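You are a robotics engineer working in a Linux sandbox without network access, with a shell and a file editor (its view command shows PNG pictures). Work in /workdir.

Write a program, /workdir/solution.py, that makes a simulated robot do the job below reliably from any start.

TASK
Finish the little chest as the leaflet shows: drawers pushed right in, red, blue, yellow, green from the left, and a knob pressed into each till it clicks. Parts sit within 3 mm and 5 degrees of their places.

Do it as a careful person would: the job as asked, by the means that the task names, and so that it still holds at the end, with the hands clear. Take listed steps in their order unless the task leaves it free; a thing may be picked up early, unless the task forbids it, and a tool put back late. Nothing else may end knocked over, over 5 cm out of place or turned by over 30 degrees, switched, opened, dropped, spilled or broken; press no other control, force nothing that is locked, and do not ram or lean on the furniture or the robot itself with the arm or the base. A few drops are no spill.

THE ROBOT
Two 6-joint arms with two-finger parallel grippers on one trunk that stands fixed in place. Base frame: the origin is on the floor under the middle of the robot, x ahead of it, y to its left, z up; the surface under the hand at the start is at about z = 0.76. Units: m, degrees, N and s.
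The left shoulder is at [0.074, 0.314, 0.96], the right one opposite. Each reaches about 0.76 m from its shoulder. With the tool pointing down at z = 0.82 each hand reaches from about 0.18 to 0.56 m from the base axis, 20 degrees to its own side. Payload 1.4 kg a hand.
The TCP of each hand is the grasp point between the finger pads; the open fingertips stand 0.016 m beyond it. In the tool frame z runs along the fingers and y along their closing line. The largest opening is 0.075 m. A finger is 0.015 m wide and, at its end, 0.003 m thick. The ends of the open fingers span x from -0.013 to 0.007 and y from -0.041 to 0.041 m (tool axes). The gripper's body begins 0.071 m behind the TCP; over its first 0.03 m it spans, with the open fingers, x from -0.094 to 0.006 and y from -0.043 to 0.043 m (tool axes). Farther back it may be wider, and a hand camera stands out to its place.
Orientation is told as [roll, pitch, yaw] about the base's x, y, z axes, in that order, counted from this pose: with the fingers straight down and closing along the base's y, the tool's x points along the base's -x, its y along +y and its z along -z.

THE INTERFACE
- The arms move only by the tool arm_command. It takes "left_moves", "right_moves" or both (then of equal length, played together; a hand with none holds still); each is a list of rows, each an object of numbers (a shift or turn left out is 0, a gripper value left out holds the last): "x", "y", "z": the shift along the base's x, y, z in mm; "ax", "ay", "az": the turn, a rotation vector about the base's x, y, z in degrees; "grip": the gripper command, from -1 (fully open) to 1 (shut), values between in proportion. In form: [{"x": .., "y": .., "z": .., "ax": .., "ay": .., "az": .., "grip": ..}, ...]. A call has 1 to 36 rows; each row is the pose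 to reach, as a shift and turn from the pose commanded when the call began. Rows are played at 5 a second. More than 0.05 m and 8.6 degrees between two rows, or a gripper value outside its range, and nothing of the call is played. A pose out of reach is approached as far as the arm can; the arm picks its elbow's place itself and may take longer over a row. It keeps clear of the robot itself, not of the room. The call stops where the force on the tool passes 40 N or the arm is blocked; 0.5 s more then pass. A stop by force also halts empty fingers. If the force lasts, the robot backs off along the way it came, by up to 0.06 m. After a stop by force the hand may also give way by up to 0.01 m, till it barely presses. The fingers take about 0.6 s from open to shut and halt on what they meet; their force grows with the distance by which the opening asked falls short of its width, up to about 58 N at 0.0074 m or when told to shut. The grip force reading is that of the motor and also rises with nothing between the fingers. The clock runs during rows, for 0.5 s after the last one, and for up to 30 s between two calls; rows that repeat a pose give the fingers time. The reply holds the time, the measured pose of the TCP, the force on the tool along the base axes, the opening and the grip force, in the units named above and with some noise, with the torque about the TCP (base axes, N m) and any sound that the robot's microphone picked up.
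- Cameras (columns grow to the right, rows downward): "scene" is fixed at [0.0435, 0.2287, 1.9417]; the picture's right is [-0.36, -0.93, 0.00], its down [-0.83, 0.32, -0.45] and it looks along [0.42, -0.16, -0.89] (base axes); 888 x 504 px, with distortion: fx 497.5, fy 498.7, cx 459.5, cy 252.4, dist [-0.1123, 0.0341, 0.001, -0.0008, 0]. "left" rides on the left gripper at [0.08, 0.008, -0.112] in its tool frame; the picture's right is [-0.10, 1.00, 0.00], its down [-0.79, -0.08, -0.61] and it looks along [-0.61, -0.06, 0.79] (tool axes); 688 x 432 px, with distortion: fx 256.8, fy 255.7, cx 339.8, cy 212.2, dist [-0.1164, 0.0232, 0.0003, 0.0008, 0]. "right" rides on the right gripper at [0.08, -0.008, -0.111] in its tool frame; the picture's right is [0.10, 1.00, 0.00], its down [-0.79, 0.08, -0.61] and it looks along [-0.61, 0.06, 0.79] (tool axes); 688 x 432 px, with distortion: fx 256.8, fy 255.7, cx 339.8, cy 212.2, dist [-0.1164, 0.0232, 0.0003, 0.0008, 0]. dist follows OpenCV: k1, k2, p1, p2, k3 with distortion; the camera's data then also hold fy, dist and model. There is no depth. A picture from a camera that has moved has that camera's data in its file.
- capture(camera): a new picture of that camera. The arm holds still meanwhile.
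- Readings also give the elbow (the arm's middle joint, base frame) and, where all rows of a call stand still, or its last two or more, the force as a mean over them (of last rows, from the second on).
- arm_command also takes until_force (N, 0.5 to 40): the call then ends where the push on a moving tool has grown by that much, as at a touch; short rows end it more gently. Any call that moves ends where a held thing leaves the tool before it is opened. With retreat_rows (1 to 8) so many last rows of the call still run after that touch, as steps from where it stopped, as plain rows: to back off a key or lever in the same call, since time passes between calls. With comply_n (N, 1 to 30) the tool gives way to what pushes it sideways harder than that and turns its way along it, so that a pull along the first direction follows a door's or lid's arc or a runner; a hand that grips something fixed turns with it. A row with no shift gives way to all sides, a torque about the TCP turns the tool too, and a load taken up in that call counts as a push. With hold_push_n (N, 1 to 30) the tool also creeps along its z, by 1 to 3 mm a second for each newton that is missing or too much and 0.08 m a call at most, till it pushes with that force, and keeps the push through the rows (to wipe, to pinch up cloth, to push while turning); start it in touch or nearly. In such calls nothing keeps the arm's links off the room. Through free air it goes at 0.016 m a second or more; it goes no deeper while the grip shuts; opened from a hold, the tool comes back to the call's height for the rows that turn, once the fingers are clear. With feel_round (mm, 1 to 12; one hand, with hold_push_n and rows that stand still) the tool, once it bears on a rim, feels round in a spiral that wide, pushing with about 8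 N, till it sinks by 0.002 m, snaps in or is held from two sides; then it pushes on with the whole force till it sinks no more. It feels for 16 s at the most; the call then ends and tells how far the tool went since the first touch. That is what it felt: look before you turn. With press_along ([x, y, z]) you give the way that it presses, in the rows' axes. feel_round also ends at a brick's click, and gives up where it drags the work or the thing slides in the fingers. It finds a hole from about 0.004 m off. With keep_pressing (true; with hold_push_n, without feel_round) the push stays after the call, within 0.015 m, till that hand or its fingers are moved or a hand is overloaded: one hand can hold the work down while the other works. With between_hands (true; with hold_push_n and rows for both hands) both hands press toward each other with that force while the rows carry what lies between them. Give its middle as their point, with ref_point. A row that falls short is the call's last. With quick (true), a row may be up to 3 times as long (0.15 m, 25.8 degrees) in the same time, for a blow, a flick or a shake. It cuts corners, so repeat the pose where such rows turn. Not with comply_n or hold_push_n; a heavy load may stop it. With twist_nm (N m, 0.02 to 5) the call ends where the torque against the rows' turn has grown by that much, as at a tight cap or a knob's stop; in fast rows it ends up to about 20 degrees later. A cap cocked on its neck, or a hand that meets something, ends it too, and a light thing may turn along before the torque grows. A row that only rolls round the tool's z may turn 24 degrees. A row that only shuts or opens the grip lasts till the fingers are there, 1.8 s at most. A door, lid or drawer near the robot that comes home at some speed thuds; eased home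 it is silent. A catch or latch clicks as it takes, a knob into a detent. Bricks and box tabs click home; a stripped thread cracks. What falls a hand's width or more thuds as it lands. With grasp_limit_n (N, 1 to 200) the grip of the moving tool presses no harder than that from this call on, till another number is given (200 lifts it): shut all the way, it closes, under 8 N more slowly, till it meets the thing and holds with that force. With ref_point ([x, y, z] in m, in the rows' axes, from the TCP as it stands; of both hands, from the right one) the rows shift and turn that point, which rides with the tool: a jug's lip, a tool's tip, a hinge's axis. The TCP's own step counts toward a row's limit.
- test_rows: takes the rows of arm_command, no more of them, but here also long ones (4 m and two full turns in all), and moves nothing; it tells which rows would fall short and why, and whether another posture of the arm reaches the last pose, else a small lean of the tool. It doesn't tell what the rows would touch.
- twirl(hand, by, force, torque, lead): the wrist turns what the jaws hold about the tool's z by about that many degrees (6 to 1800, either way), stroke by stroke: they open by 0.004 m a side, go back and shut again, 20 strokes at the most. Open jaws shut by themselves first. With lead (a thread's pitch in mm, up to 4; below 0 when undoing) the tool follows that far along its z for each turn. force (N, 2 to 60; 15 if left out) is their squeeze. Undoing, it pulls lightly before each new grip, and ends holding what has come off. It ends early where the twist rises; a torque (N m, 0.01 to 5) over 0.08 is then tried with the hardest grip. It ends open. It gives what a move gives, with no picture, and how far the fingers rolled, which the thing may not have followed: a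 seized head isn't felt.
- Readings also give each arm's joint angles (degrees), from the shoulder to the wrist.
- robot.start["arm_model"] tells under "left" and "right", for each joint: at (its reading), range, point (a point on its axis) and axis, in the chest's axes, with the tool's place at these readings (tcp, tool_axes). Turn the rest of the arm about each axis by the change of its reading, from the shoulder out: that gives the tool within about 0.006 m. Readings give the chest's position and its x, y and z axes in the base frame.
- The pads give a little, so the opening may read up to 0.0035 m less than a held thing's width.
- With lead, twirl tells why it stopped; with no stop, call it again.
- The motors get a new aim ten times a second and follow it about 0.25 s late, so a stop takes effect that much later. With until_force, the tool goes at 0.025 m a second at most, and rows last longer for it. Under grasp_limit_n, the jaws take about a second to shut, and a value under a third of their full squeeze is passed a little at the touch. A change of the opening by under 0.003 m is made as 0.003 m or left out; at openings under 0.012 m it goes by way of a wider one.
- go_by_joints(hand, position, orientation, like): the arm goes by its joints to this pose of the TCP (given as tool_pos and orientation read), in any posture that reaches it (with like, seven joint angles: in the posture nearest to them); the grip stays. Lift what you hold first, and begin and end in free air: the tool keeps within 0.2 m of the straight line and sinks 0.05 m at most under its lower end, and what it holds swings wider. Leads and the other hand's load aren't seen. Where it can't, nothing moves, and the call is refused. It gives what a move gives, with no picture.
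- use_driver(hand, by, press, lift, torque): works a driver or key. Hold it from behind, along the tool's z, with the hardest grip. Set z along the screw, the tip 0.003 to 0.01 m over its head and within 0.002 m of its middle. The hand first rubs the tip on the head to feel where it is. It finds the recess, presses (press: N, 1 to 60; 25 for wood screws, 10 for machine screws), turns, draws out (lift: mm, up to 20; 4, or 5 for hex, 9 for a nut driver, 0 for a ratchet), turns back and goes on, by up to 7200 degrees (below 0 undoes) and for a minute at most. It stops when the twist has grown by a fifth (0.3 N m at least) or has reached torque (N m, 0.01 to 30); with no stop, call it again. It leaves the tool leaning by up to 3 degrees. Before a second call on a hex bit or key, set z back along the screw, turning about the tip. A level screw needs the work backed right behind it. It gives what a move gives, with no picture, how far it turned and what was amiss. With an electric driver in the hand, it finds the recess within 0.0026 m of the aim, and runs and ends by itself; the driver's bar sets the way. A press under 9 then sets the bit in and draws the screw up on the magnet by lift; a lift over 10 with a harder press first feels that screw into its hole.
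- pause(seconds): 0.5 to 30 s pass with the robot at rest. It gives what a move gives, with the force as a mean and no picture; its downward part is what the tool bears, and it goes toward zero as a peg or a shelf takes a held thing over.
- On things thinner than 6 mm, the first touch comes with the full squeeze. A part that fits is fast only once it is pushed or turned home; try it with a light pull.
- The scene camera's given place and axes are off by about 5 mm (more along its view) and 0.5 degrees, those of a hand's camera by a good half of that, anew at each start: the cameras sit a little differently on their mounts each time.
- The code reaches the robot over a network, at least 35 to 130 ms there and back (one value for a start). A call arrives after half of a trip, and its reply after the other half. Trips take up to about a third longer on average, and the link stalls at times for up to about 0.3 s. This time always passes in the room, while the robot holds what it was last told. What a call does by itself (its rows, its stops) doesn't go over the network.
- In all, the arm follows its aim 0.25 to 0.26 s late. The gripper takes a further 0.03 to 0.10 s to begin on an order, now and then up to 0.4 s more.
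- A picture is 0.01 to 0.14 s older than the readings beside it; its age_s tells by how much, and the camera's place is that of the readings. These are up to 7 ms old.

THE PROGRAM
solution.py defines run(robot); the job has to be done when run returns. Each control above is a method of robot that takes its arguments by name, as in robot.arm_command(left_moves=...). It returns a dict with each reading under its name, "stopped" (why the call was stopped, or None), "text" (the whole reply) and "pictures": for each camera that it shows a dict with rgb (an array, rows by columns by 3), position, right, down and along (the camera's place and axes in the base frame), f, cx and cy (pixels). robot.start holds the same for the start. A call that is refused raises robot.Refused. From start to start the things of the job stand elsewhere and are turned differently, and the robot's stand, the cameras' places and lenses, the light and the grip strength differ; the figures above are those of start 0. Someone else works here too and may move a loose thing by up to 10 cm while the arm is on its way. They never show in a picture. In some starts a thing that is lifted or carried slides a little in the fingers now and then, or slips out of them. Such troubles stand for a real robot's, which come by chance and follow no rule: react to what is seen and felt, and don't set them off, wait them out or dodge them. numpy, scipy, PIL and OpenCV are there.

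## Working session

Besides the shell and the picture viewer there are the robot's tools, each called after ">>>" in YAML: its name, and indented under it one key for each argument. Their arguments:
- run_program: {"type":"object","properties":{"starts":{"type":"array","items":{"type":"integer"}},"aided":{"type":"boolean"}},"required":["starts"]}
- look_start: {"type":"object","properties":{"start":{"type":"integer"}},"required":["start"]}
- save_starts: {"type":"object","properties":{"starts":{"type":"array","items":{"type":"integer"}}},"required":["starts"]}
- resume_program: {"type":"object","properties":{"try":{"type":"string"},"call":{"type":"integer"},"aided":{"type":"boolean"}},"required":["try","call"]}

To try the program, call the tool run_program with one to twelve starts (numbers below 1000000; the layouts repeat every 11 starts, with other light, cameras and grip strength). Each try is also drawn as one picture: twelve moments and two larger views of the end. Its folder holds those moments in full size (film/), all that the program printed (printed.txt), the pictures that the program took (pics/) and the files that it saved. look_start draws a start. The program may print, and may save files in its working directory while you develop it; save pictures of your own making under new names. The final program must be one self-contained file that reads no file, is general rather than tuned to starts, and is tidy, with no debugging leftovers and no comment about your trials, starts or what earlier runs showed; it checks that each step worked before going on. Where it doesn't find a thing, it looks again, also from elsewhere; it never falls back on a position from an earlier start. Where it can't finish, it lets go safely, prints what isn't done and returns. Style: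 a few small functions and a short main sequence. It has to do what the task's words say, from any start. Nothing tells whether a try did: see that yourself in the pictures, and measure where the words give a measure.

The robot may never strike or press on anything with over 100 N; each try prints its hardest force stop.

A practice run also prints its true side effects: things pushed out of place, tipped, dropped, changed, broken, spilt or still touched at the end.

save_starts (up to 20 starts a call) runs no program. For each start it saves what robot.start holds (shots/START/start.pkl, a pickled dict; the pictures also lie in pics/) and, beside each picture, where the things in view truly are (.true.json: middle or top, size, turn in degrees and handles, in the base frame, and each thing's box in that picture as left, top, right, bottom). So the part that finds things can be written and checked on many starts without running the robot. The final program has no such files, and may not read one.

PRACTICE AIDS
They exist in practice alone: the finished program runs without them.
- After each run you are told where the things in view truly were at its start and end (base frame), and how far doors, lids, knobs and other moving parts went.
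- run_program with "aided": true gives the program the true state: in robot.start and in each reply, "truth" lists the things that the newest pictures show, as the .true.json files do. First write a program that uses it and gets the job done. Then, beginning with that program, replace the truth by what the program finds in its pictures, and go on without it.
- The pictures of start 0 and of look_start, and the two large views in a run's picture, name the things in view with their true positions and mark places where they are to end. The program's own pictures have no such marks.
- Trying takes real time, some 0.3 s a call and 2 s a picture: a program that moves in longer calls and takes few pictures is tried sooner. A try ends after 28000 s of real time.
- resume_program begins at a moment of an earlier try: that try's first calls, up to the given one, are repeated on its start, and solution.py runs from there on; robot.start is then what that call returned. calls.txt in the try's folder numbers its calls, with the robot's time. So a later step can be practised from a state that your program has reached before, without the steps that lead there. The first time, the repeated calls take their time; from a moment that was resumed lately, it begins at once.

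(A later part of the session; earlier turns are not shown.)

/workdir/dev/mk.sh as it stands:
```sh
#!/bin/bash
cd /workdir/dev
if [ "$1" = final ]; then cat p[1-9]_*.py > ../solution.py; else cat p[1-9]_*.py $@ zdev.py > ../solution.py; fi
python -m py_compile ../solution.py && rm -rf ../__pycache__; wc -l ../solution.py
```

View /workdir/v/a.png

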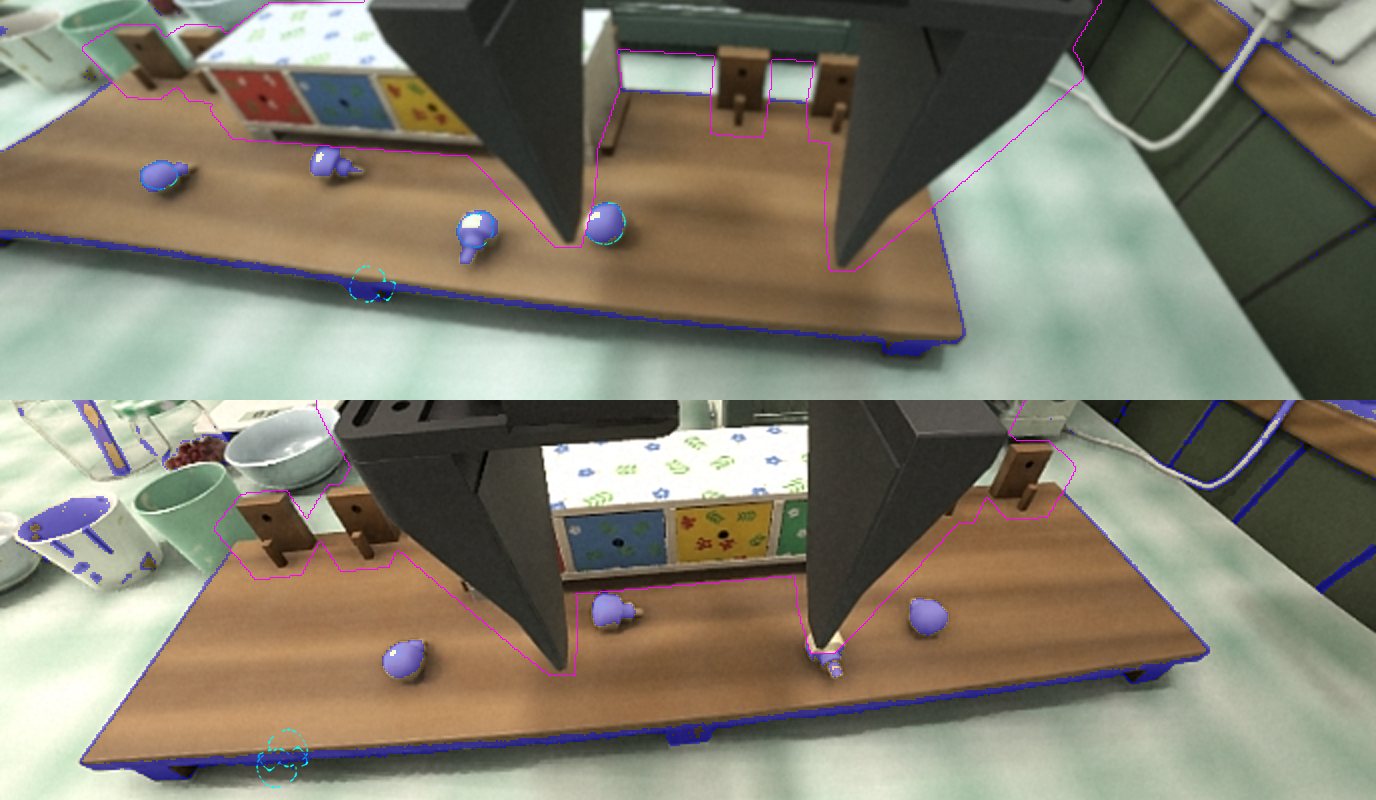

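```bash
cd /workdir; cat mk.sh; wc -l dev/p*.py; cat dev/p1_base.py dev/p2_shapes.py
```

```text
   63 dev/p1_base.py
  129 dev/p2_shapes.py
  153 dev/p3_view.py
  173 dev/p4_arm.py
   86 dev/p5_find.py
  290 dev/p6_task.py
  894 total
"""Finish the bead chest: four drawers into their bays, then a knob into each.

Lengths are in mm and angles in degrees; poses are 4 x 4 matrices. Unless told
otherwise they are in the chest's frame: its origin lies on the work board under
the middle of the chest's front, x points into the chest, y to the left, z up.
"""
from functools import cached_property
from itertools import product
from operator import itemgetter

import cv2
import numpy as np
from numpy.linalg import inv, norm
from scipy.spatial.transform import Rotation


class Trouble(Exception):
    """A step could not be done."""


# ------------------------------------------------------------------ geometry

def pose(at=(0, 0, 0), turn=(0, 0, 0)):
    """The pose at a place, turned by a rotation vector."""
    T = np.eye(4)
    T[:3, :3] = Rotation.from_rotvec(turn, degrees=True).as_matrix()
    T[:3, 3] = at
    return T


def turn_of(T):
    return Rotation.from_matrix(T[:3, :3]).as_rotvec(degrees=True)


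def yaw_of(T):
    return np.degrees(np.arctan2(T[1, 0], T[0, 0]))


def apply(T, points):
    return np.asarray(points, float) @ T[:3, :3].T + T[:3, 3]


def gap(A, B):
    """The shift and turn (six numbers, outer axes) that lead from pose A to B."""
    return np.r_[B[:3, 3] - A[:3, 3], turn_of(B @ inv(A))]


def moved(T, by):
    """Pose T after a shift and turn as gap gives them."""
    by = np.r_[by, 0, 0, 0][:6]
    return pose(T[:3, 3] + by[:3], by[3:]) @ pose(turn=turn_of(T))


def changed(points, pivot, changes):
    """Points after each of many shifts and turns that are told in the frame pivot."""
    turns = Rotation.from_rotvec(changes[:, 3:], degrees=True).as_matrix()
    return apply(pivot, apply(inv(pivot), points) @ turns.transpose(0, 2, 1) + changes[:, None, :3])


def tool(at, tilt, yaw=0):
    """A tool pose whose fingers lean forward by tilt from straight down."""
    return pose(at, (0, 0, yaw)) @ pose(turn=(0, 180 - tilt, 0))



# -------------------------------------------------------------------- shapes

COLOURS = ("red", "blue", "yellow", "green")
BAY_Y = dict(zip(COLOURS, (91.8, 30.6, -30.6, -91.8)))
BAY_Z = 39.3                  # height of a drawer's knob hole when it is in its bay
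HOLDER_Y = (275, 210, -210, -275)
BOARD_HEIGHT = 800.0          # of the board's top, in the base frame
TABLE_Z = -40.0
KNOB_LENGTH = 23.0            # from the middle of a knob's head to the tip of its peg

# Boxes, as their spans along x, y and z.
BOARD = (-93.9, 81.6), (-330, 330), (-10.8, 0)
CHEST = (0, 72.6), (-125.4, 125.4), (12.2, 66.9)
KNOB_ROW = (-24, 0), (-103, 103), (28, 50)
HOLDERS = [((42, 76), (y - 16, y + 16), (0, 44)) for y in HOLDER_Y]


class Shape:
    """A thing's edges, cut into short pieces, and the boxes that it fills."""

    def __init__(self, lines, boxes=(), piece=8, solid=None):
        self.solid = solid
        cuts = [(a, b, max(1, round(norm(b - a) / piece))) for a, b in np.array(lines, float)]
        self.points = np.array([a + (b - a) * (i + 0.5) / n for a, b, n in cuts for i in range(n)])
        self.halves = np.array([(b - a) * 0.4 / n for a, b, n in cuts for _ in range(n)])
        self.boxes = np.array(boxes, float).reshape(-1, 3, 2) + (0.3, -0.3)

    def seen_from(self, eye):
        """The middles and half lengths of the pieces that no box hides."""
        rays = (self.points - eye)[:, None, :, None] + 1e-9
        crossings = (self.boxes - eye[:, None]) / rays
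        enters, leaves = crossings.min(3).max(2), crossings.max(3).min(2)
        free = ~((enters < leaves) & (enters < 1) & (leaves > 0)).any(1)
        return self.points[free], self.halves[free]


class Turned:
    """A thing of convex parts that are turned about its x axis; its only edge is its outline."""

    def __init__(self, *profiles):
        angles = np.radians(np.arange(0, 360, 5))
        self.parts = [np.array([(x, r * np.cos(a), r * np.sin(a)) for x, r in profile for a in angles])
                      for profile in profiles]
        self.solid = np.concatenate(self.parts)

    def seen_from(self, eye):
        along = -eye / norm(eye)
        angles = np.radians(np.arange(0, 360, 10))
        outward = np.c_[np.cos(angles), np.sin(angles)] @ np.linalg.svd(along[None])[2][1:]

        def reach(points):
            return outward @ (points - eye).T / ((points - eye) @ along)

        rims = np.concatenate([part[reach(part).argmax(1)] for part in self.parts])
        free = np.all([(reach(rims).T > reach(part).max(1) - 1e-9).any(1) for part in self.parts], 0)
        return rims[free], np.tile(0.6 * np.cross(outward, along), (len(self.parts), 1))[free]


def loop(*corners):
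    return list(zip(corners, corners[1:] + corners[:1]))


def frame(x, ys, zs):
    """The edges of an upright rectangle that faces the robot, the one at zs[0] last."""
    return loop((x, ys[0], zs[0]), (x, ys[0], zs[1]), (x, ys[1], zs[1]), (x, ys[1], zs[0]))


def lid(xs, ys, z):
    """The edges of a level rectangle."""
    return loop((xs[0], ys[0], z), (xs[1], ys[0], z), (xs[1], ys[1], z), (xs[0], ys[1], z))


def corners(*spans):
    return np.array(list(product(*spans)), float)


def jig_shape():
    """The chest on its work board, with the plates that hold the knobs."""
    deep, wide, high = CHEST
    lines = lid(deep, wide, high[1]) + frame(0, wide, high[::-1])[:3]
    lines += lid(*BOARD[:2], -0.2) + [[(BOARD[0][0], y, BOARD[2][0]) for y in BOARD[1]]]
    boxes = [CHEST, ((73, 80), wide, (0, 50))]
    for y in BAY_Y.values():
        lines += frame(0, (y - 27.55, y + 27.55), (18.7, 61.6))
    for side in (1, -1):
        lines += frame(0, (side * 105.5, side * 125.4), (12.2, 0))[:3]
    for y in HOLDER_Y:
        plate = (y - 16, y + 16)
        lines += frame(65.2, plate, (0, 43.6))[:3] + frame(75.2, plate, (0, 43.6))[:3]
        boxes += [((65.2, 75.2), plate, (0, 43.6)), ((44, 60), (y - 11, y + 11), (20, 43))]
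    return Shape(lines, boxes)


def front_lines():
    """The outline of a drawer's front and of its knob hole, whose mouth is the origin."""
    hole = [(0, 3.35 * np.cos(a), 3.35 * np.sin(a)) for a in np.arange(12) * np.pi / 6]
    return frame(0, (-27, 27), (-21, 21)) + loop(*hole)


def drawer_shape():
    lines = front_lines() + lid((8, 62), (-23.9, 23.9), 21)
    lines += [((0, y, z), (62, y, z)) for y in (-27, 27) for z in (-21, 21)]
    boxes = [((0, 8), (-27, 27), (-21, 21)), ((0, 62), (-27, 27), (-21, -18)),
             ((0, 62), (23.9, 27), (-21, 21)), ((0, 62), (-27, -23.9), (-21, 21))]
    return Shape(lines, boxes, 6, corners((0, 66), (-27, 27), (-21, 21)))


def fingers_shape():
    """The outline of the open fingers, in the tool's frame."""
    lines = np.array([((7, 41, 13), (7, 45.25, -11)), ((7, 47, -15), (7, 58.3, -42)),
                      ((4, 37.7, 16), (-8, 38.2, 16)), ((-13, 38.7, 13), (-50, 42.3, -17)),
                      ((7, 38.6, 16.2), (7, 39.9, 16.2))])
    return Shape(np.r_[lines, lines * (1, -1, 1)], piece=5)


def gripper_solids(opening):
    """Convex solids that enclose the gripper, in the tool's frame."""
    finger = np.array([(7, 0, 16), (-13, 0, 16), (7, 4, 16), (-13, 4, 16), (7, 0, -56),
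                       (7, 28, -56), (-70, 0, -40), (-70, 28, -56)]) + (0, opening / 2, 0)
    return [finger, finger * (1, -1, 1), corners((7, -90), (-60, 60), (-56, -75)),
            corners((7, -90), (-45, 45), (-70, -130))]


JIG, DRAWER, FINGERS = jig_shape(), drawer_shape(), fingers_shape()
FRONT = Shape(front_lines(), piece=6, solid=corners((0,), (-27, 27), (-21, 21)))
HEAD_PROFILE = [(-7.2, 5.5), (-6.4, 7.6), (-5, 9.2), (-3, 10), (4, 10), (6, 9), (7.2, 7)]
HEAD, KNOB = Turned(HEAD_PROFILE), Turned(HEAD_PROFILE, [(9, 4.6), (13, 5.4), (14.6, 5.4)])cat: mk.sh: No such file or directory
```

```bash
cd /workdir; cat dev/p3_view.py dev/p4_arm.py
```

```text
# -------------------------------------------------------------------- seeing

def camera_pose(picture):
    """Where the robot says that a picture was taken from, in the base frame."""
    axes = np.column_stack([picture[axis] for axis in ("right", "down", "along")])
    return pose(np.array(picture["position"]) * 1000, turn_of(axes))


class View:
    """A picture taken from the pose eye, in which known shapes can be located."""

    def __init__(self, picture, eye):
        self.eye, self.rgb = eye, np.ascontiguousarray(picture["rgb"])
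        self.focal = np.array([picture["f"], picture["fy"]])
        self.centre = np.array([picture["cx"], picture["cy"]])
        self.distortion = np.array(picture["dist"], float)
        self.smooth = cv2.GaussianBlur(np.log(self.rgb.astype(np.float32) + 30), (0, 0), 0.7)
        self.size = np.array(self.rgb.shape[1::-1])
        self.hidden = np.zeros(self.rgb.shape[:2], bool)

    @cached_property
    def hsv(self):
        image = cv2.GaussianBlur(self.rgb, (0, 0), 0.7).astype(np.float32) / 255
        return cv2.cvtColor(image, cv2.COLOR_RGB2HSV).transpose(2, 0, 1)

    def project(self, points):
        """The pixels at which points appear."""
        points = apply(inv(self.eye), points)
        x, y = np.moveaxis(points[..., :2] / np.maximum(points[..., 2:], 1), -1, 0)
        k1, k2, p1, p2, k3 = self.distortion
        r2 = np.minimum(x * x + y * y, 9)
        gain = 1 + r2 * (k1 + r2 * (k2 + r2 * k3)) + 2 * (p1 * y + p2 * x)
        return np.stack([x * gain + p2 * r2, y * gain + p1 * r2], -1) * self.focal + self.centre

    def on_level(self, pixels, z):
        """The points at height z that appear at these pixels."""
        flat = (np.array(pixels, float).reshape(-1, 1, 2) - self.centre) / self.focal
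        flat = cv2.undistortPointsIter(flat, np.eye(3), self.distortion, None, None, (3, 50, 1e-9))
        rays = np.c_[flat[:, 0], np.ones(len(flat))] @ self.eye[:3, :3].T
        return self.eye[:3, 3] + rays * (z - self.eye[2, 3]) / np.minimum(rays[:, 2:], -1e-3)

    def outline(self, solid, grow=0):
        """The pixels that a convex solid covers."""
        dense = np.concatenate([solid * a + end * (1 - a) for end in solid[:8] for a in (0.25, 0.5, 1)])
        dense = dense[apply(inv(self.eye), dense)[:, 2] > 10]
        mask = np.zeros(self.hidden.shape, np.uint8)
        if len(dense):
            cv2.fillConvexPoly(mask, cv2.convexHull(self.project(dense).round().astype(np.int32)), 1)
        return cv2.dilate(mask, np.ones((2 * grow + 1,) * 2, np.uint8)) > 0

    def pieces(self, shape, T, hidden):
        """The pieces of a shape's edges that can be seen when it has pose T."""
        points, halves = shape.seen_from((inv(T) @ self.eye)[:3, 3])
        pixels = self.project(apply(T, points)).round().astype(int)
        inside = ((pixels > 5) & (pixels < self.size - 6)).all(1)
        inside &= apply(inv(self.eye) @ T, points)[:, 2] > 20
        inside[inside] = ~hidden[pixels[inside, 1], pixels[inside, 0]]
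        return points[inside], halves[inside]

    def nearest_edges(self, points, halves, reach, within):
        """For each piece, the picture's edge within reach pixels: place, normal and weight."""
        middles = self.project(points)
        along = (self.project(points + halves) - self.project(points - halves)) / 2
        normals = along[:, ::-1] * (-1, 1) / (norm(along, axis=1, keepdims=True) + 1e-9)
        steps = np.arange(-reach - 1, reach + 1.1, 0.5)
        grid = (middles[:, None, None] + along[:, None, None] * np.linspace(-1, 1, 5)[:, None, None]
                + normals[:, None, None] * steps[:, None]).astype(np.float32)
        strips = cv2.remap(self.smooth, grid.reshape(len(points), -1, 2), None, cv2.INTER_CUBIC,
                           borderMode=cv2.BORDER_REPLICATE).reshape(len(points), 5, -1, 3).mean(1)
        rise = norm(strips[:, 2:] - strips[:, :-2], axis=2)
        left, here, right, steps = rise[:, :-2], rise[:, 1:-1], rise[:, 2:], steps[2:-2]
        merit = ((here >= left) & (here > right)) * np.sqrt(here) * np.exp(-(steps / reach) ** 2 * 1.4)
        u, v = np.moveaxis(np.clip(grid[:, 2, 2:-2].round().astype(int), 0, self.size - 1), -1, 0)
        merit *= within[v, u]
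        best = np.arange(len(points)), merit.argmax(1)
        left, here, right = left[best], here[best], right[best]
        offsets = steps[best[1]] + (left - right) / np.minimum(left - 2 * here + right, -1e-9) / 4
        weights = np.clip((here - 0.025) / 0.08, 0, 1) * (merit[best] > 0)
        return middles + normals * (offsets * (weights > 0))[:, None], normals, weights

    @cached_property
    def edge_maps(self):
        """For four blurs, coarse to fine, how strong the edges of eight directions are."""
        image = cv2.GaussianBlur(self.smooth, (0, 0), 0.8)
        dx, dy = (cv2.Sobel(image, cv2.CV_32F, *order) / 8 for order in ((1, 0), (0, 1)))
        xx, xy, yy = (dx * dx).sum(2), (dx * dy).sum(2), (dy * dy).sum(2)
        maps = np.sqrt(np.abs([xx * c * c + 2 * xy * c * s + yy * s * s for c, s in
                               [(np.cos(a), np.sin(a)) for a in np.arange(8) * np.pi / 8]]))
        maps = np.maximum(maps - np.roll(maps, 4, 0), 0).astype(np.float32)
        maps /= maps + 0.05
        return [np.stack([cv2.GaussianBlur(m, (0, 0), blur) - 0.7 * cv2.blur(m, (wide, wide))
                          for m in maps]) for blur, wide in ((5, 61), (3, 41), (2, 31), (1.2, 25))]

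    def search(self, shape, guess, pivot, spread, within):
        """A few distinct changes of the guessed pose, about pivot, that put it on edges."""
        random = np.random.default_rng(0)
        points, halves = self.pieces(shape, guess, np.zeros_like(self.hidden))
        if not len(points):
            return []
        chosen = random.permutation(len(points))[:160]
        points, halves = apply(guess, points[chosen]), halves[chosen] @ guess[:3, :3].T
        along = self.project(points + halves) - self.project(points - halves)
        direction = np.round(np.arctan2(along[:, 0], -along[:, 1]) / np.pi * 8).astype(int) % 8
        changes = random.normal(size=(3000, 6)) * spread
        for maps, scatter in zip(self.edge_maps, (0, 0.3, 0.15, 0.08)):
            if scatter:
                changes = changes[:100].repeat(20, 0) + random.normal(size=(2000, 6)) * spread * scatter
            pixels = self.project(changed(points, pivot, changes)).round().astype(int)
            u, v = np.moveaxis(np.clip(pixels, 0, self.size - 1), -1, 0)
            changes = changes[np.argsort(-(maps[direction, v, u] * within[v, u]).mean(1))]
        distinct = []
        for change in changes[:200]:
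            if all(norm((change - other) / spread) > 0.6 for other in distinct):
                distinct.append(change)
        return distinct[:4]

    def fit(self, shape, guess, pivot, spread, within, change):
        """Draw a shape onto the nearest edges; gives the share that lies on them, and its pose."""
        for reach in (5, 3, 2, 2):
            T = pivot @ pose(change[:3], change[3:]) @ inv(pivot) @ guess
            points, halves = self.pieces(shape, T, self.hidden)
            if len(points) < 8:
                return 0, T
            edges, normals, weights = self.nearest_edges(apply(T, points), halves @ T[:3, :3].T, reach, within)
            trials = change + np.r_[np.zeros((1, 6)), np.eye(6) * 0.01]
            misses = ((self.project(changed(apply(guess, points), pivot, trials)) - edges) * normals).sum(2)
            miss, slopes = misses[0], (misses[1:] - misses[0]) / 0.01
            for _ in range(4):
                weighted = slopes * weights / (1 + (miss / (0.3 * reach)) ** 2) ** 2
                step = np.linalg.solve(weighted @ slopes.T + np.diag(spread ** -2),
                                       weighted @ miss + change / spread ** 2)
                change, miss = change - step, miss - step @ slopes
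        quality = np.mean(weights * np.exp(-miss ** 2 / 1.3)) - 0.004 * norm(change / spread) ** 2
        return quality, pivot @ pose(change[:3], change[3:]) @ inv(pivot) @ guess

    def overlap(self, solid, paint):
        """Near 1 where a paint fills a solid's outline and ends there."""
        body, near, far = (self.outline(solid, grow) & ~self.hidden for grow in (0, 2, 5))
        fill, spill = (paint[part].sum() / (part.sum() + 1) for part in (body, far & ~near))
        return min(1, fill / 0.6) * (1 - spill)

    def locate(self, shape, guess, spread, pivot, paint=None):
        """The best fit of a shape; spread tells how far it may be shifted and turned about pivot."""
        within = ~self.hidden
        if paint is not None:
            within &= cv2.dilate(paint.astype(np.uint8), np.ones((5, 5), np.uint8)) > 0
        task = shape, guess, pivot, np.array(spread, float), within
        fits = [self.fit(*task, start) for start in [np.zeros(6)] + self.search(*task)]
        if paint is not None:
            fits = [(quality * self.overlap(apply(T, shape.solid), paint), T) for quality, T in fits]
        return max(fits, key=itemgetter(0))

# ---------------------------------------------------------------------- arms

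FRICTION_LAG = np.array([0.41, 0.64, 0.47, 0.37, 0.40, 0.32])   # by how much each joint trails
PLAY = 0.15                   # between the first joint and the motor that is read
ROW = ("x", "y", "z", "ax", "ay", "az")


class Joints:
    """The kinematics of one arm, in the base frame."""

    def __init__(self, start, side):
        model = start["arm_model"][side]
        used = [i for i, axis in enumerate(model["axis"]) if norm(axis) > 0.5]
        trunk = np.array(start["chest position"]) * 1000
        self.rest = np.array(model["at"])[used]
        self.low, self.high = np.array(model["range"])[used].T
        self.points = np.array(model["point"])[used] * 1000 + trunk
        self.axes = np.array([model["axis"][i] / norm(model["axis"][i]) for i in used])
        self.tip = pose(np.array(model["tcp"]) * 1000 + trunk,
                        turn_of(np.array(model["tool_axes"]).T))

    def forward(self, angles):
        """The tool's pose, and its motion per degree of each joint."""
        turns = Rotation.from_rotvec(self.axes * (angles - self.rest)[:, None], degrees=True)
        R, shift, points, axes = np.eye(3), np.zeros(3), [], []
        for point, axis, turn in zip(self.points, self.axes, turns.as_matrix()):
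            points.append(R @ point + shift)
            axes.append(R @ axis)
            R, shift = R @ turn, shift + R @ (point - turn @ point)
        T = np.vstack([np.c_[R, shift], [0, 0, 0, 1]]) @ self.tip
        return T, np.c_[np.radians(np.cross(axes, T[:3, 3] - points)), axes].T

    def inverse(self, target, angles=None):
        """Joint angles for a pose, and by how many mm they fall short of it."""
        angles = self.rest if angles is None else angles
        weight = np.array([1, 1, 1, 4, 4, 4])
        for _ in range(40):
            T, jacobian = self.forward(angles)
            miss, J = gap(T, target) * weight, jacobian * weight[:, None]
            if norm(miss) < 0.01:
                break
            step = np.linalg.solve(J.T @ J + 0.02 * np.eye(6), J.T @ miss)
            angles = np.clip(angles + step / max(1, abs(step).max() / 15), self.low, self.high)
        return angles, norm(miss)


class Arm:
    """One arm. Its readings are off, so each look at the chest tells anew by how much."""

    def __init__(self, robot, side):
        self.robot, self.side, self.sign = robot, side, 1 if side == "left" else -1
        self.joints = Joints(robot.start, side)
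        self.angles, self.lag, self.clicks = self.joints.rest, np.zeros(6), 0
        self.chest, self.offset, self.angles_seen = np.eye(4), np.zeros(6), None
        self.note(robot.start)
        picture = robot.start["pictures"][side]
        self.told_mount = inv(self.reading) @ camera_pose(picture)
        quality, T = View(picture, self.told_mount).locate(FINGERS, pose(), [3] * 3 + [0.06] * 3, pose())
        self.mount = inv(T) @ self.told_mount if quality > 0.3 else self.told_mount

    @property
    def pose(self):
        return moved(inv(self.chest) @ self.reading, self.offset)

    def note(self, reply):
        turn = Rotation.from_euler("xyz", reply[self.side + "_orientation"], degrees=True)
        at = np.array(reply[self.side + "_tool_pos"]) * 1000
        self.read(pose(at, turn.as_rotvec(degrees=True)) @ tool((0, 0, 0), 0))
        self.force = reply[self.side + "_contact_force"]
        self.opening = reply[self.side + "_grip_width"] * 1000

    def read(self, told):
        first, *others = self.joints.inverse(told, self.angles)[0]
        self.angles = np.r_[np.clip(self.angles[0], first - PLAY, first + PLAY), others]
        self.reading = self.joints.forward(self.angles)[0]

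    def angles_for(self, target, near):
        return self.joints.inverse(self.chest @ moved(target, -self.offset), near)

    def ease(self, *targets):
        """How far the elbow stays bent at the worst of some poses; 0 if one is out of reach."""
        found = [self.angles_for(target, self.joints.rest) for target in targets]
        return min(angles[2] if short < 0.5 else 0 for angles, short in found)

    def play(self, rows, **options):
        reply = self.robot.arm_command(**{self.side + "_moves": rows}, **options)
        self.note(reply)
        self.clicks += "snap" in reply["text"]
        return reply

    def grip(self, opening):
        self.play([{"grip": 1 - opening / 37.5}] * 2)

    def follow(self, path, opening=None, touching=False, **options):
        """Play a path of poses; each joint is led by as much as friction holds it back."""
        before = last = angles = self.angles
        aim = self.joints.forward(before + self.lag)[0]
        lead, rows = np.zeros(6), []
        for target in path:
            angles = self.angles_for(target, angles)[0]
            going = abs(angles - last) > 0.06
            share = np.minimum(1, 0.65 + 0.2 * abs(angles - before))
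            lead = np.where(going, FRICTION_LAG * share * np.sign(angles - last), lead)
            last = np.where(going, angles, last)
            shift = gap(aim, self.joints.forward(angles + lead)[0])
            rows.append(dict(zip(ROW, shift.round(3).tolist())))
            if opening is not None:
                rows[-1]["grip"] = 1 - opening / 37.5
        reply = self.play(rows, **options)
        self.lag = angles + lead - self.angles
        if reply["stopped"]:
            self.lag = np.zeros(6)
        elif not touching:
            slid = (self.angles - before) * lead > 0.15 * FRICTION_LAG
            self.lag = np.where(slid, lead, np.clip(self.lag, -FRICTION_LAG, FRICTION_LAG))
        return reply

    def go(self, *targets, step=22, **options):
        """Move in straight lines through some poses; tells whether nothing stopped the arm."""
        path = [self.pose]
        for target in targets:
            start, way = path[-1], gap(path[-1], target)
            if norm(way) < 1 and target is not targets[-1]:
                continue
            count = max(3, int(max(norm(way[:3]) / step, norm(way[3:]) / 4)) + 2)
            path += [moved(start, way * np.sin(np.pi / 2 * i / count) ** 2) for i in range(1, count + 1)]
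        calls = np.array_split(path[1:], (len(path) + 34) // 36)
        return not any(self.follow(part, **options)["stopped"] for part in calls)

    def shift(self, *steps):
        """Play steps of the command itself, each a shift and turn from where it now stands."""
        axes = np.kron(np.eye(2), self.chest[:3, :3])
        return self.play([dict(zip(ROW, (axes @ np.r_[step, 0, 0, 0][:6]).round(3).tolist())) for step in steps])

    def weave(self, depth):
        """Go on along x, swaying sideways. Where the way is barred the wrist bends down
        under the push, so a tip that starts high sweeps over the face till it finds its hole."""
        steps = np.arange(1, 25)
        sway = 3 * np.sin(steps * np.pi / 3) * np.minimum(1, (24 - steps) / 5)
        self.follow([moved(self.pose, (depth * i / 24, y, 0)) for i, y in zip(steps, sway)], touching=True)

    def travel(self, *targets, opening=75):
        """Go to some poses by a way that passes over the things on the board."""
        ends = [moved(T, (0, 0, max(0, 85 - T[2, 3]))) for T in (self.pose, targets[0])]
        if not self.go(*ends, *targets, opening=opening):
            raise Trouble("the %s arm was stopped on its way" % self.side)

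    def park(self):
        rest = tool((-90, 450 * self.sign, 140), 20)
        if norm(gap(self.pose, rest)[:3]) > 40:
            self.travel(rest)

    def look(self, load=None):
        """Take a picture and learn from it where the tool is; load is a solid in its frame."""
        picture = self.robot.capture(camera=self.side)["pictures"][self.side]
        self.read(camera_pose(picture) @ inv(self.told_mount))
        view = View(picture, self.pose @ self.mount)
        gripper = np.any([view.outline(apply(self.pose, part), 3) for part in gripper_solids(self.opening)], 0)
        view.hidden = gripper if load is None else gripper | view.outline(apply(self.pose, load), 4)
        way = 150 if self.angles_seen is None else min(60, norm(self.angles - self.angles_seen))
        fits = [(0.35, None)]
        for doubt in (way, 200):
            spread = [2 + 0.07 * doubt] * 3 + [0.5 + 0.02 * doubt] * 3
            fits.append(view.locate(JIG, pose(), spread, pose(self.pose[:3, 3])))
            if fits[-1][0] > 0.65:
                break
        view.quality, T = max(fits, key=itemgetter(0))
        if T is None:
            raise Trouble("the %s hand has lost sight of the chest" % self.side)
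        view.eye, view.hidden, self.angles_seen = inv(T) @ view.eye, gripper, self.angles
        self.offset = gap(inv(self.chest) @ self.reading, view.eye @ inv(self.mount))
        return view
```

```bash
cd /workdir; cat dev/p5_find.py dev/p6_task.py
```

```text
# ------------------------------------------------------------ finding things

# For each paint: its hue, how far that may be off, and its least saturation.
PAINTS = {"red": (3, 14, 0.4), "blue": (215, 22, 0.25), "yellow": (48, 10, 0.52), "green": (138, 28, 0.3)}


def find_chest(picture):
    """The chest's pose in the base frame, or None."""
    view = View(picture, camera_pose(picture))
    guesses = [pose((x, y, BOARD_HEIGHT)) for x in (430, 510) for y in range(-160, 161, 80)]
    quality, T = max((view.locate(JIG, guess, (25, 25, 4, 0.5, 0.5, 5), guess) for guess in guesses),
                     key=itemgetter(0))
    return pose(T[:3, 3], (0, 0, yaw_of(T))) if quality > 0.4 else None


def bay(colour, x=0.6):
    """A drawer's pose in its bay when its front is at x."""
    return pose((x, BAY_Y[colour], BAY_Z))


def painted(view, colour):
    hue, leeway, least = PAINTS[colour]
    hues, saturation, value = view.hsv
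    return (abs((hues - hue + 180) % 360 - 180) < leeway) & (saturation > least) & (value > 0.06)


def fit_drawer(view, colour, guess, spread, pivot=None):
    """How well a drawer of this colour fits near a guessed pose, and its pose."""
    pivot = guess @ pose((33, 0, 0)) if pivot is None else pivot
    return view.locate(DRAWER, guess, spread, pivot, painted(view, colour))


def fit_front(view, colour):
    """How well a drawer's front fits its closed place, and its pose."""
    quality, T = view.locate(FRONT, bay(colour), (3, 0.6, 0.4, 0.2, 0.2, 0.2), bay(colour), painted(view, colour))
    return quality, T


def fit_head(view, guess, spread):
    """How well a knob's head fits near a guessed pose, and its pose."""
    return view.locate(HEAD, guess, (*spread, 0.1, 0.1, 0.1), guess)


def blobs(mask, most):
    """The middles of the largest patches of a mask."""
    mask = cv2.morphologyEx(mask.astype(np.uint8), cv2.MORPH_OPEN, np.ones((3, 3), np.uint8))
    _, _, stats, middles = cv2.connectedComponentsWithStats(mask)
    return middles[1:][np.argsort(-stats[1:, cv2.CC_STAT_AREA])[:most]]


def find_drawer(view, colour):
    """The pose of a drawer, in its bay or loose, or None."""
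    fits = [(0.4, None), fit_front(view, colour),
            fit_drawer(view, colour, bay(colour, -35), (15, 0.7, 1, 0.5, 1.5, 0.7))]
    for middle in blobs(painted(view, colour) & ~view.hidden, 3):
        x, y, _ = view.on_level(middle, 25)[0]
        if -150 < x < 110 and abs(y) < 380:
            for yaw in (0, 40, -40):
                guess = pose((x, y, 21), (0, 0, yaw)) @ pose((-33, 0, 0))
                fits.append(fit_drawer(view, colour, guess, (10, 10, 1, 0.5, 0.5, 12)))
    return max(fits, key=itemgetter(0))[1]


def cream(view):
    """The pixels of the knobs' colour, which is yellower and paler than the board's."""
    hues, saturation, _ = view.hsv
    board = view.outline(corners(*BOARD)) & ~view.hidden
    yellower, paler = hues - np.median(hues[board]), saturation / np.median(saturation[board])
    return (yellower > 5) & (yellower < 32) & (paler > 0.3) & (paler < 0.85)


def find_loose_knob(view):
    """The pose of a knob that lies on the board or the table, or None."""
    view.hidden = np.any([view.hidden] + [view.outline(corners(*box), 1) for box in [CHEST, KNOB_ROW] + HOLDERS], 0)
    paint, fits = cream(view) & ~view.hidden, [(0.3, None)]
    for middle, floor in product(blobs(paint, 4), (0, TABLE_Z)):
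        x, y, z = view.on_level(middle, floor + 10)[0]
        on_board = -97 < x and abs(y) < 333
        if -330 < x < 80 and abs(y) < 400 and (floor or on_board):
            for pitch, yaw in [(-90, 0), *product((0, 22), range(-180, 180, 45))]:
                guess = pose((x, y, z - 3 * (pitch < 0)), (0, 0, yaw)) @ pose(turn=(0, pitch, 0))
                fits.append(view.locate(KNOB, guess, (2.5, 2.5, 0.4, 0.1, 0.1, 12), pose((x, y, z)), paint))
    view.all = fits
    return max(fits, key=itemgetter(0))[1]


# ----------------------------------------------------------------- the bench

class Bench:
    """The two arms, and where the drawers were last seen."""

    def __init__(self, robot):
        self.robot, self.drawers = robot, {}
        self.arms = [Arm(robot, side) for side in ("left", "right")]
        chest = find_chest(robot.start["pictures"]["scene"])
        for arm in self.arms:
            arm.chest = chest
            arm.go(moved(arm.pose, (0, 0, 45)))
        for arm in self.arms:
            self.survey(170 * arm.sign)

    def arm_for(self, *targets):
        """The arm that reaches some poses best; the other one makes room."""
        other, arm = sorted(self.arms, key=lambda arm: arm.ease(*targets))
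        if not arm.ease(*targets):
            raise Trouble("neither arm reaches")
        other.park()
        return arm

    def survey(self, y):
        """Look at the board from above its front edge, and note the drawers."""
        outlook = tool((-110, y, 110), 35)
        arm = self.arm_for(outlook)
        arm.travel(outlook)
        view = arm.look()
        for colour in COLOURS:
            found = find_drawer(view, colour)
            if found is not None and abs(found[1, 3] - y) < 220:
                self.drawers[colour] = found
        return view

    def search_drawer(self, colour):
        last = self.drawers.pop(colour, bay(colour))[1, 3]
        for y in [np.clip(last, -250, 250)] + sorted((-200, 0, 200), key=lambda y: abs(y - last)):
            self.survey(y)
            if colour in self.drawers:
                return
        raise Trouble("the %s drawer is nowhere to be seen" % colour)

    def in_the_way(self, colour, *ys):
        """The other loose drawers that a drawer carried between these places would meet."""
        middles = {other: apply(T, (33, 0, 0)) for other, T in self.drawers.items()
                   if other != colour and not in_bay(T, other)}
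        return [other for other, (x, y, _) in middles.items() if x < 35 and min(ys) - 72 < y < max(ys) + 72]

    def let_go(self):
        for arm in self.arms:
            if arm.opening < 70:
                arm.grip(min(75, arm.opening + 16))
                arm.go(moved(arm.pose, (-30, 0, 0)))


# ------------------------------------------------------------------- drawers

DRAWER_GRASP = tool((4, 0, 4), 32)     # in the drawer's frame
LANE_X = -80                           # where a carried drawer's front passes along the chest


def level(T):
    return pose(T[:3, 3], (0, 0, yaw_of(T)))


def in_bay(drawer, colour):
    x, y, z = drawer[:3, 3]
    return x > -62 and abs(y - BAY_Y[colour]) < 5 and abs(z - BAY_Z) < 6


def pusher(colour, x):
    """The tool's pose when the fingertips are at x before a drawer's middle."""
    return tool((x - 20.6, BAY_Y[colour], BAY_Z - 2), 55)


def take_drawer(arm, colour, drawer):
    """Grasp a drawer by its sides; gives its pose in the tool's frame."""
    arm.travel(level(drawer) @ pose((-20, 0, 45)) @ DRAWER_GRASP, opening=70)
    for _ in range(5):
        quality, drawer = fit_drawer(arm.look(), colour, drawer, (4, 4, 1.5, 0.7, 0.7, 3))
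        if quality < 0.4:
            raise Trouble("the %s drawer is not where it was" % colour)
        if (abs(gap(arm.pose, level(drawer) @ DRAWER_GRASP)) < (3.5, 2.5, 3, 1.5, 3, 1.5)).all():
            break
        arm.go(level(drawer) @ DRAWER_GRASP)
    arm.grip(0)
    if not 48 < arm.opening < 58:
        raise Trouble("the fingers missed the %s drawer" % colour)
    held = inv(arm.pose) @ drawer
    held[1, 3] = 0
    return held


def see_held_drawer(arm, colour, held):
    view = arm.look(apply(held, DRAWER.solid))
    quality, T = fit_drawer(view, colour, arm.pose @ held, (3, 1, 3, 0.5, 2.5, 0.5), arm.pose)
    if quality < 0.35 or arm.opening < 45:
        raise Trouble("the %s drawer left the fingers" % colour)
    return inv(arm.pose) @ T


def carry(arm, held, y, z):
    """Take a held drawer along the front of the chest to y, with its middle at height z."""
    start = arm.pose @ held
    way = moved(start, (0, 0, z - start[2, 3])), pose((LANE_X, start[1, 3], z)), pose((LANE_X, y, z))
    if not arm.go(*[T @ inv(held) for T in way]):
        raise Trouble("carrying a drawer was cut short")


def line_up(arm, see, goal):
    """Bring the leading end of a held thing, which see finds, before a goal; gives that end in the tool's frame."""
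    for tries_left in range(4, -1, -1):
        end = see()
        miss = gap(arm.pose @ end, goal)
        log("line miss", miss)
        if not tries_left or (abs(miss) < (3, 1.3, 1.4, 1.5, 2, 1.5)).all():
            return end
        arm.go(goal @ inv(end))


def insert_drawer(arm, colour, held):
    """Put a held drawer part way into its bay; gives its pose there."""
    length = pose((66, 0, 0))
    for dy, dz in ((0, 2.2), (0, 2.2), (1, 2.2), (-1, 2.2), (0, 4)):
        back = line_up(arm, lambda: see_held_drawer(arm, colour, held) @ length, moved(bay(colour, -5), (0, dy, dz)))
        arm.weave(21)
        log("depth", (arm.pose @ back)[0, 3])
        if (arm.pose @ back)[0, 3] > 6:
            arm.go(bay(colour, 26) @ inv(back), step=7, touching=True)
        drawer = arm.pose @ back @ inv(length)
        if drawer[0, 3] > -52:
            arm.grip(66)
            arm.go(moved(arm.pose, (-36, 0, 0)))
            return drawer
        arm.go(bay(colour, -12) @ inv(back), step=7)
    raise Trouble("the %s drawer does not enter its bay" % colour)


def put_drawer_down(arm, colour, held, y):
    held = see_held_drawer(arm, colour, held)
    arm.go(pose((-76, y, 19)) @ inv(held), step=7, touching=True)
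    arm.grip(70)
    return pose((-76, y, 21))


def push_drawer(arm, colour, drawer):
    """Push a drawer home with the fingertips; gives its pose as seen afterwards."""
    before = pusher(colour, drawer[0, 3] - 10)
    if norm(gap(arm.pose, before)[:3]) > 30:
        arm.travel(moved(before, (-15, 0, 0)))
    arm.go(before, opening=24)
    arm.look()
    arm.go(pusher(colour, -4), pusher(colour, 7), step=8, touching=True)
    arm.go(pusher(colour, -20), tool((-70, BAY_Y[colour], 70), 40))
    arm.grip(75)
    quality, drawer = fit_front(arm.look(), colour)
    if quality < 0.4:
        raise Trouble("the %s drawer is not right in" % colour)
    return drawer


def move_drawer(bench, colour, to_bay):
    """Take a loose drawer to its bay, or to a free spot from where it can be taken on."""
    drawer = bench.drawers[colour]
    grasp, goal = level(drawer) @ DRAWER_GRASP, pusher(colour, 8)
    to_bay = to_bay and max(arm.ease(grasp, goal) for arm in bench.arms) > 55
    arm = bench.arm_for(grasp, goal) if to_bay else bench.arm_for(grasp)
    spots = [y for y in range(-280, 281, 20) if not bench.in_the_way(colour, y)]
    y = BAY_Y[colour] if to_bay else min(spots, key=lambda y: abs(y + arm.chest[1, 3]))
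    held = take_drawer(arm, colour, drawer)
    carry(arm, held, y, 75 if bench.in_the_way(colour, drawer[1, 3], y) else BAY_Z)
    bench.drawers[colour] = insert_drawer(arm, colour, held) if to_bay else put_drawer_down(arm, colour, held, y)


def mount_drawer(bench, colour):
    for _ in range(10):
        try:
            if colour not in bench.drawers:
                bench.search_drawer(colour)
            drawer = bench.drawers[colour]
            if not in_bay(drawer, colour):
                move_drawer(bench, colour, True)
            elif drawer[0, 3] < -2:
                bench.drawers[colour] = push_drawer(bench.arm_for(pusher(colour, 8)), colour, drawer)
            else:
                return
        except Trouble as trouble:
            print("Trying again:", trouble)
            bench.let_go()
            bench.search_drawer(colour)
    raise Trouble("the %s drawer could not be put in" % colour)


# --------------------------------------------------------------------- knobs

KNOB_GRASP = tool((-10, 0, 5), 50)     # in the knob's frame


def aimed(at, towards):
    """The pose at a place whose x axis points at another place."""
    x, y, z = np.subtract(towards, at)
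    return pose(at, np.degrees([0, np.arctan2(-z, x), np.arctan2(y, x)]))


def take_knob(arm, y):
    """Draw the knob out of the holder at y; gives its pose in the tool's frame."""
    seat = pose((51.3, y, 31.6))
    grasp = seat @ KNOB_GRASP
    arm.travel(moved(grasp, (-110, 0, 50)), moved(grasp, (-24, 0, 0)), opening=36)
    if fit_knob(arm.look(), seat, (1, 1.5, 1, 0.1, 0.1, 0.1))[0] < 0.4:
        raise Trouble("a holder is empty")
    for _ in range(5):
        arm.go(grasp, step=8)
        arm.look()
        if (abs(gap(arm.pose, grasp)) < (1.5, 1, 1.5, 2, 1.5, 1.5)).all():
            break
    arm.grip(0)
    held = see_held_knob(arm, inv(arm.pose) @ moved(seat, (0, arm.pose[1, 3] - y, 0)))
    held = inv(arm.pose) @ aimed((arm.pose @ held)[:3, 3], (85, y, 31.6))
    arm.go(moved(arm.pose, (-25, 0, 1)), step=8)
    return held


def see_held_knob(arm, held):
    if not 15 < arm.opening < 23:
        raise Trouble("the knob left the fingers")
    view = arm.look(apply(held, KNOB.solid))
    quality, T = fit_knob(view, arm.pose @ held, (0.7, 0.3, 2, 0.1, 0.1, 0.1))
    if quality < 0.3:
        raise Trouble("the knob is not seen in the fingers")
    return inv(arm.pose) @ T


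def insert_knob(arm, colour, held):
    """Put the peg of a held knob into a drawer's hole."""
    lane = [pose((-56, y, BAY_Z - 4)) @ inv(held) for y in ((arm.pose @ held)[1, 3], BAY_Y[colour])]
    if not arm.go(*lane):
        raise Trouble("carrying a knob was cut short")

    def see_tip():
        return see_held_knob(arm, held) @ pose((KNOB_LENGTH, 0, 0))

    for dy, dz in ((0, 2.7), (0, 2.7), (0, 5), (1.5, 2.7), (-1.5, 2.7), (0, 0), (3, 4), (-3, 4)):
        line_up(arm, see_tip, moved(bay(colour, -3.5), (0, dy, dz)))
        arm.weave(18)
        tip = see_tip()
        log("depth", (arm.pose @ tip)[0, 3], gap(bay(colour), arm.pose @ tip))
        if (arm.pose @ tip)[0, 3] > 6:
            return
        arm.go(bay(colour, -9) @ inv(tip), step=6)
    raise Trouble("the knob does not find the %s drawer's hole" % colour)


def press(arm):
    """Press on along x, harder and harder, till a click is heard; then ease off."""
    start, clicks, total = arm.pose, arm.clicks, np.zeros(6)
    while arm.clicks == clicks and total[0] < 45 and norm(arm.force) < 26:
        step = np.r_[4, 0, 0, gap(arm.pose, start)[3:]]
        arm.shift(step / 2, step)
        total += step
    arm.shift(-total / 2, -total - (3, 0, 0, 0, 0, 0))
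    arm.lag = np.zeros(6)
    return arm.clicks > clicks


def mount_knob(bench, colour, y):
    arm = bench.arm_for(tool((40, y, 36), 50), pusher(colour, 0))
    insert_knob(arm, colour, take_knob(arm, y))
    clicked = press(arm)
    arm.grip(38)
    arm.go(moved(arm.pose, (-35, 0, 0)))
    quality, knob = fit_knob(arm.look(), bay(colour, -15), (2, 1, 1, 0.1, 0.1, 0.1))
    print(colour, "knob", clicked, round(quality, 2), knob[:3, 3])


def run(robot):
    bench = Bench(robot)
    for colour in COLOURS:
        mount_drawer(bench, colour)
    for colour, y in zip(COLOURS, (210, 275, -275, -210)):
        try:
            mount_knob(bench, colour, y)
        except Trouble as trouble:
            print(trouble)
            bench.let_go()
    for arm in bench.arms:
        arm.park()
```

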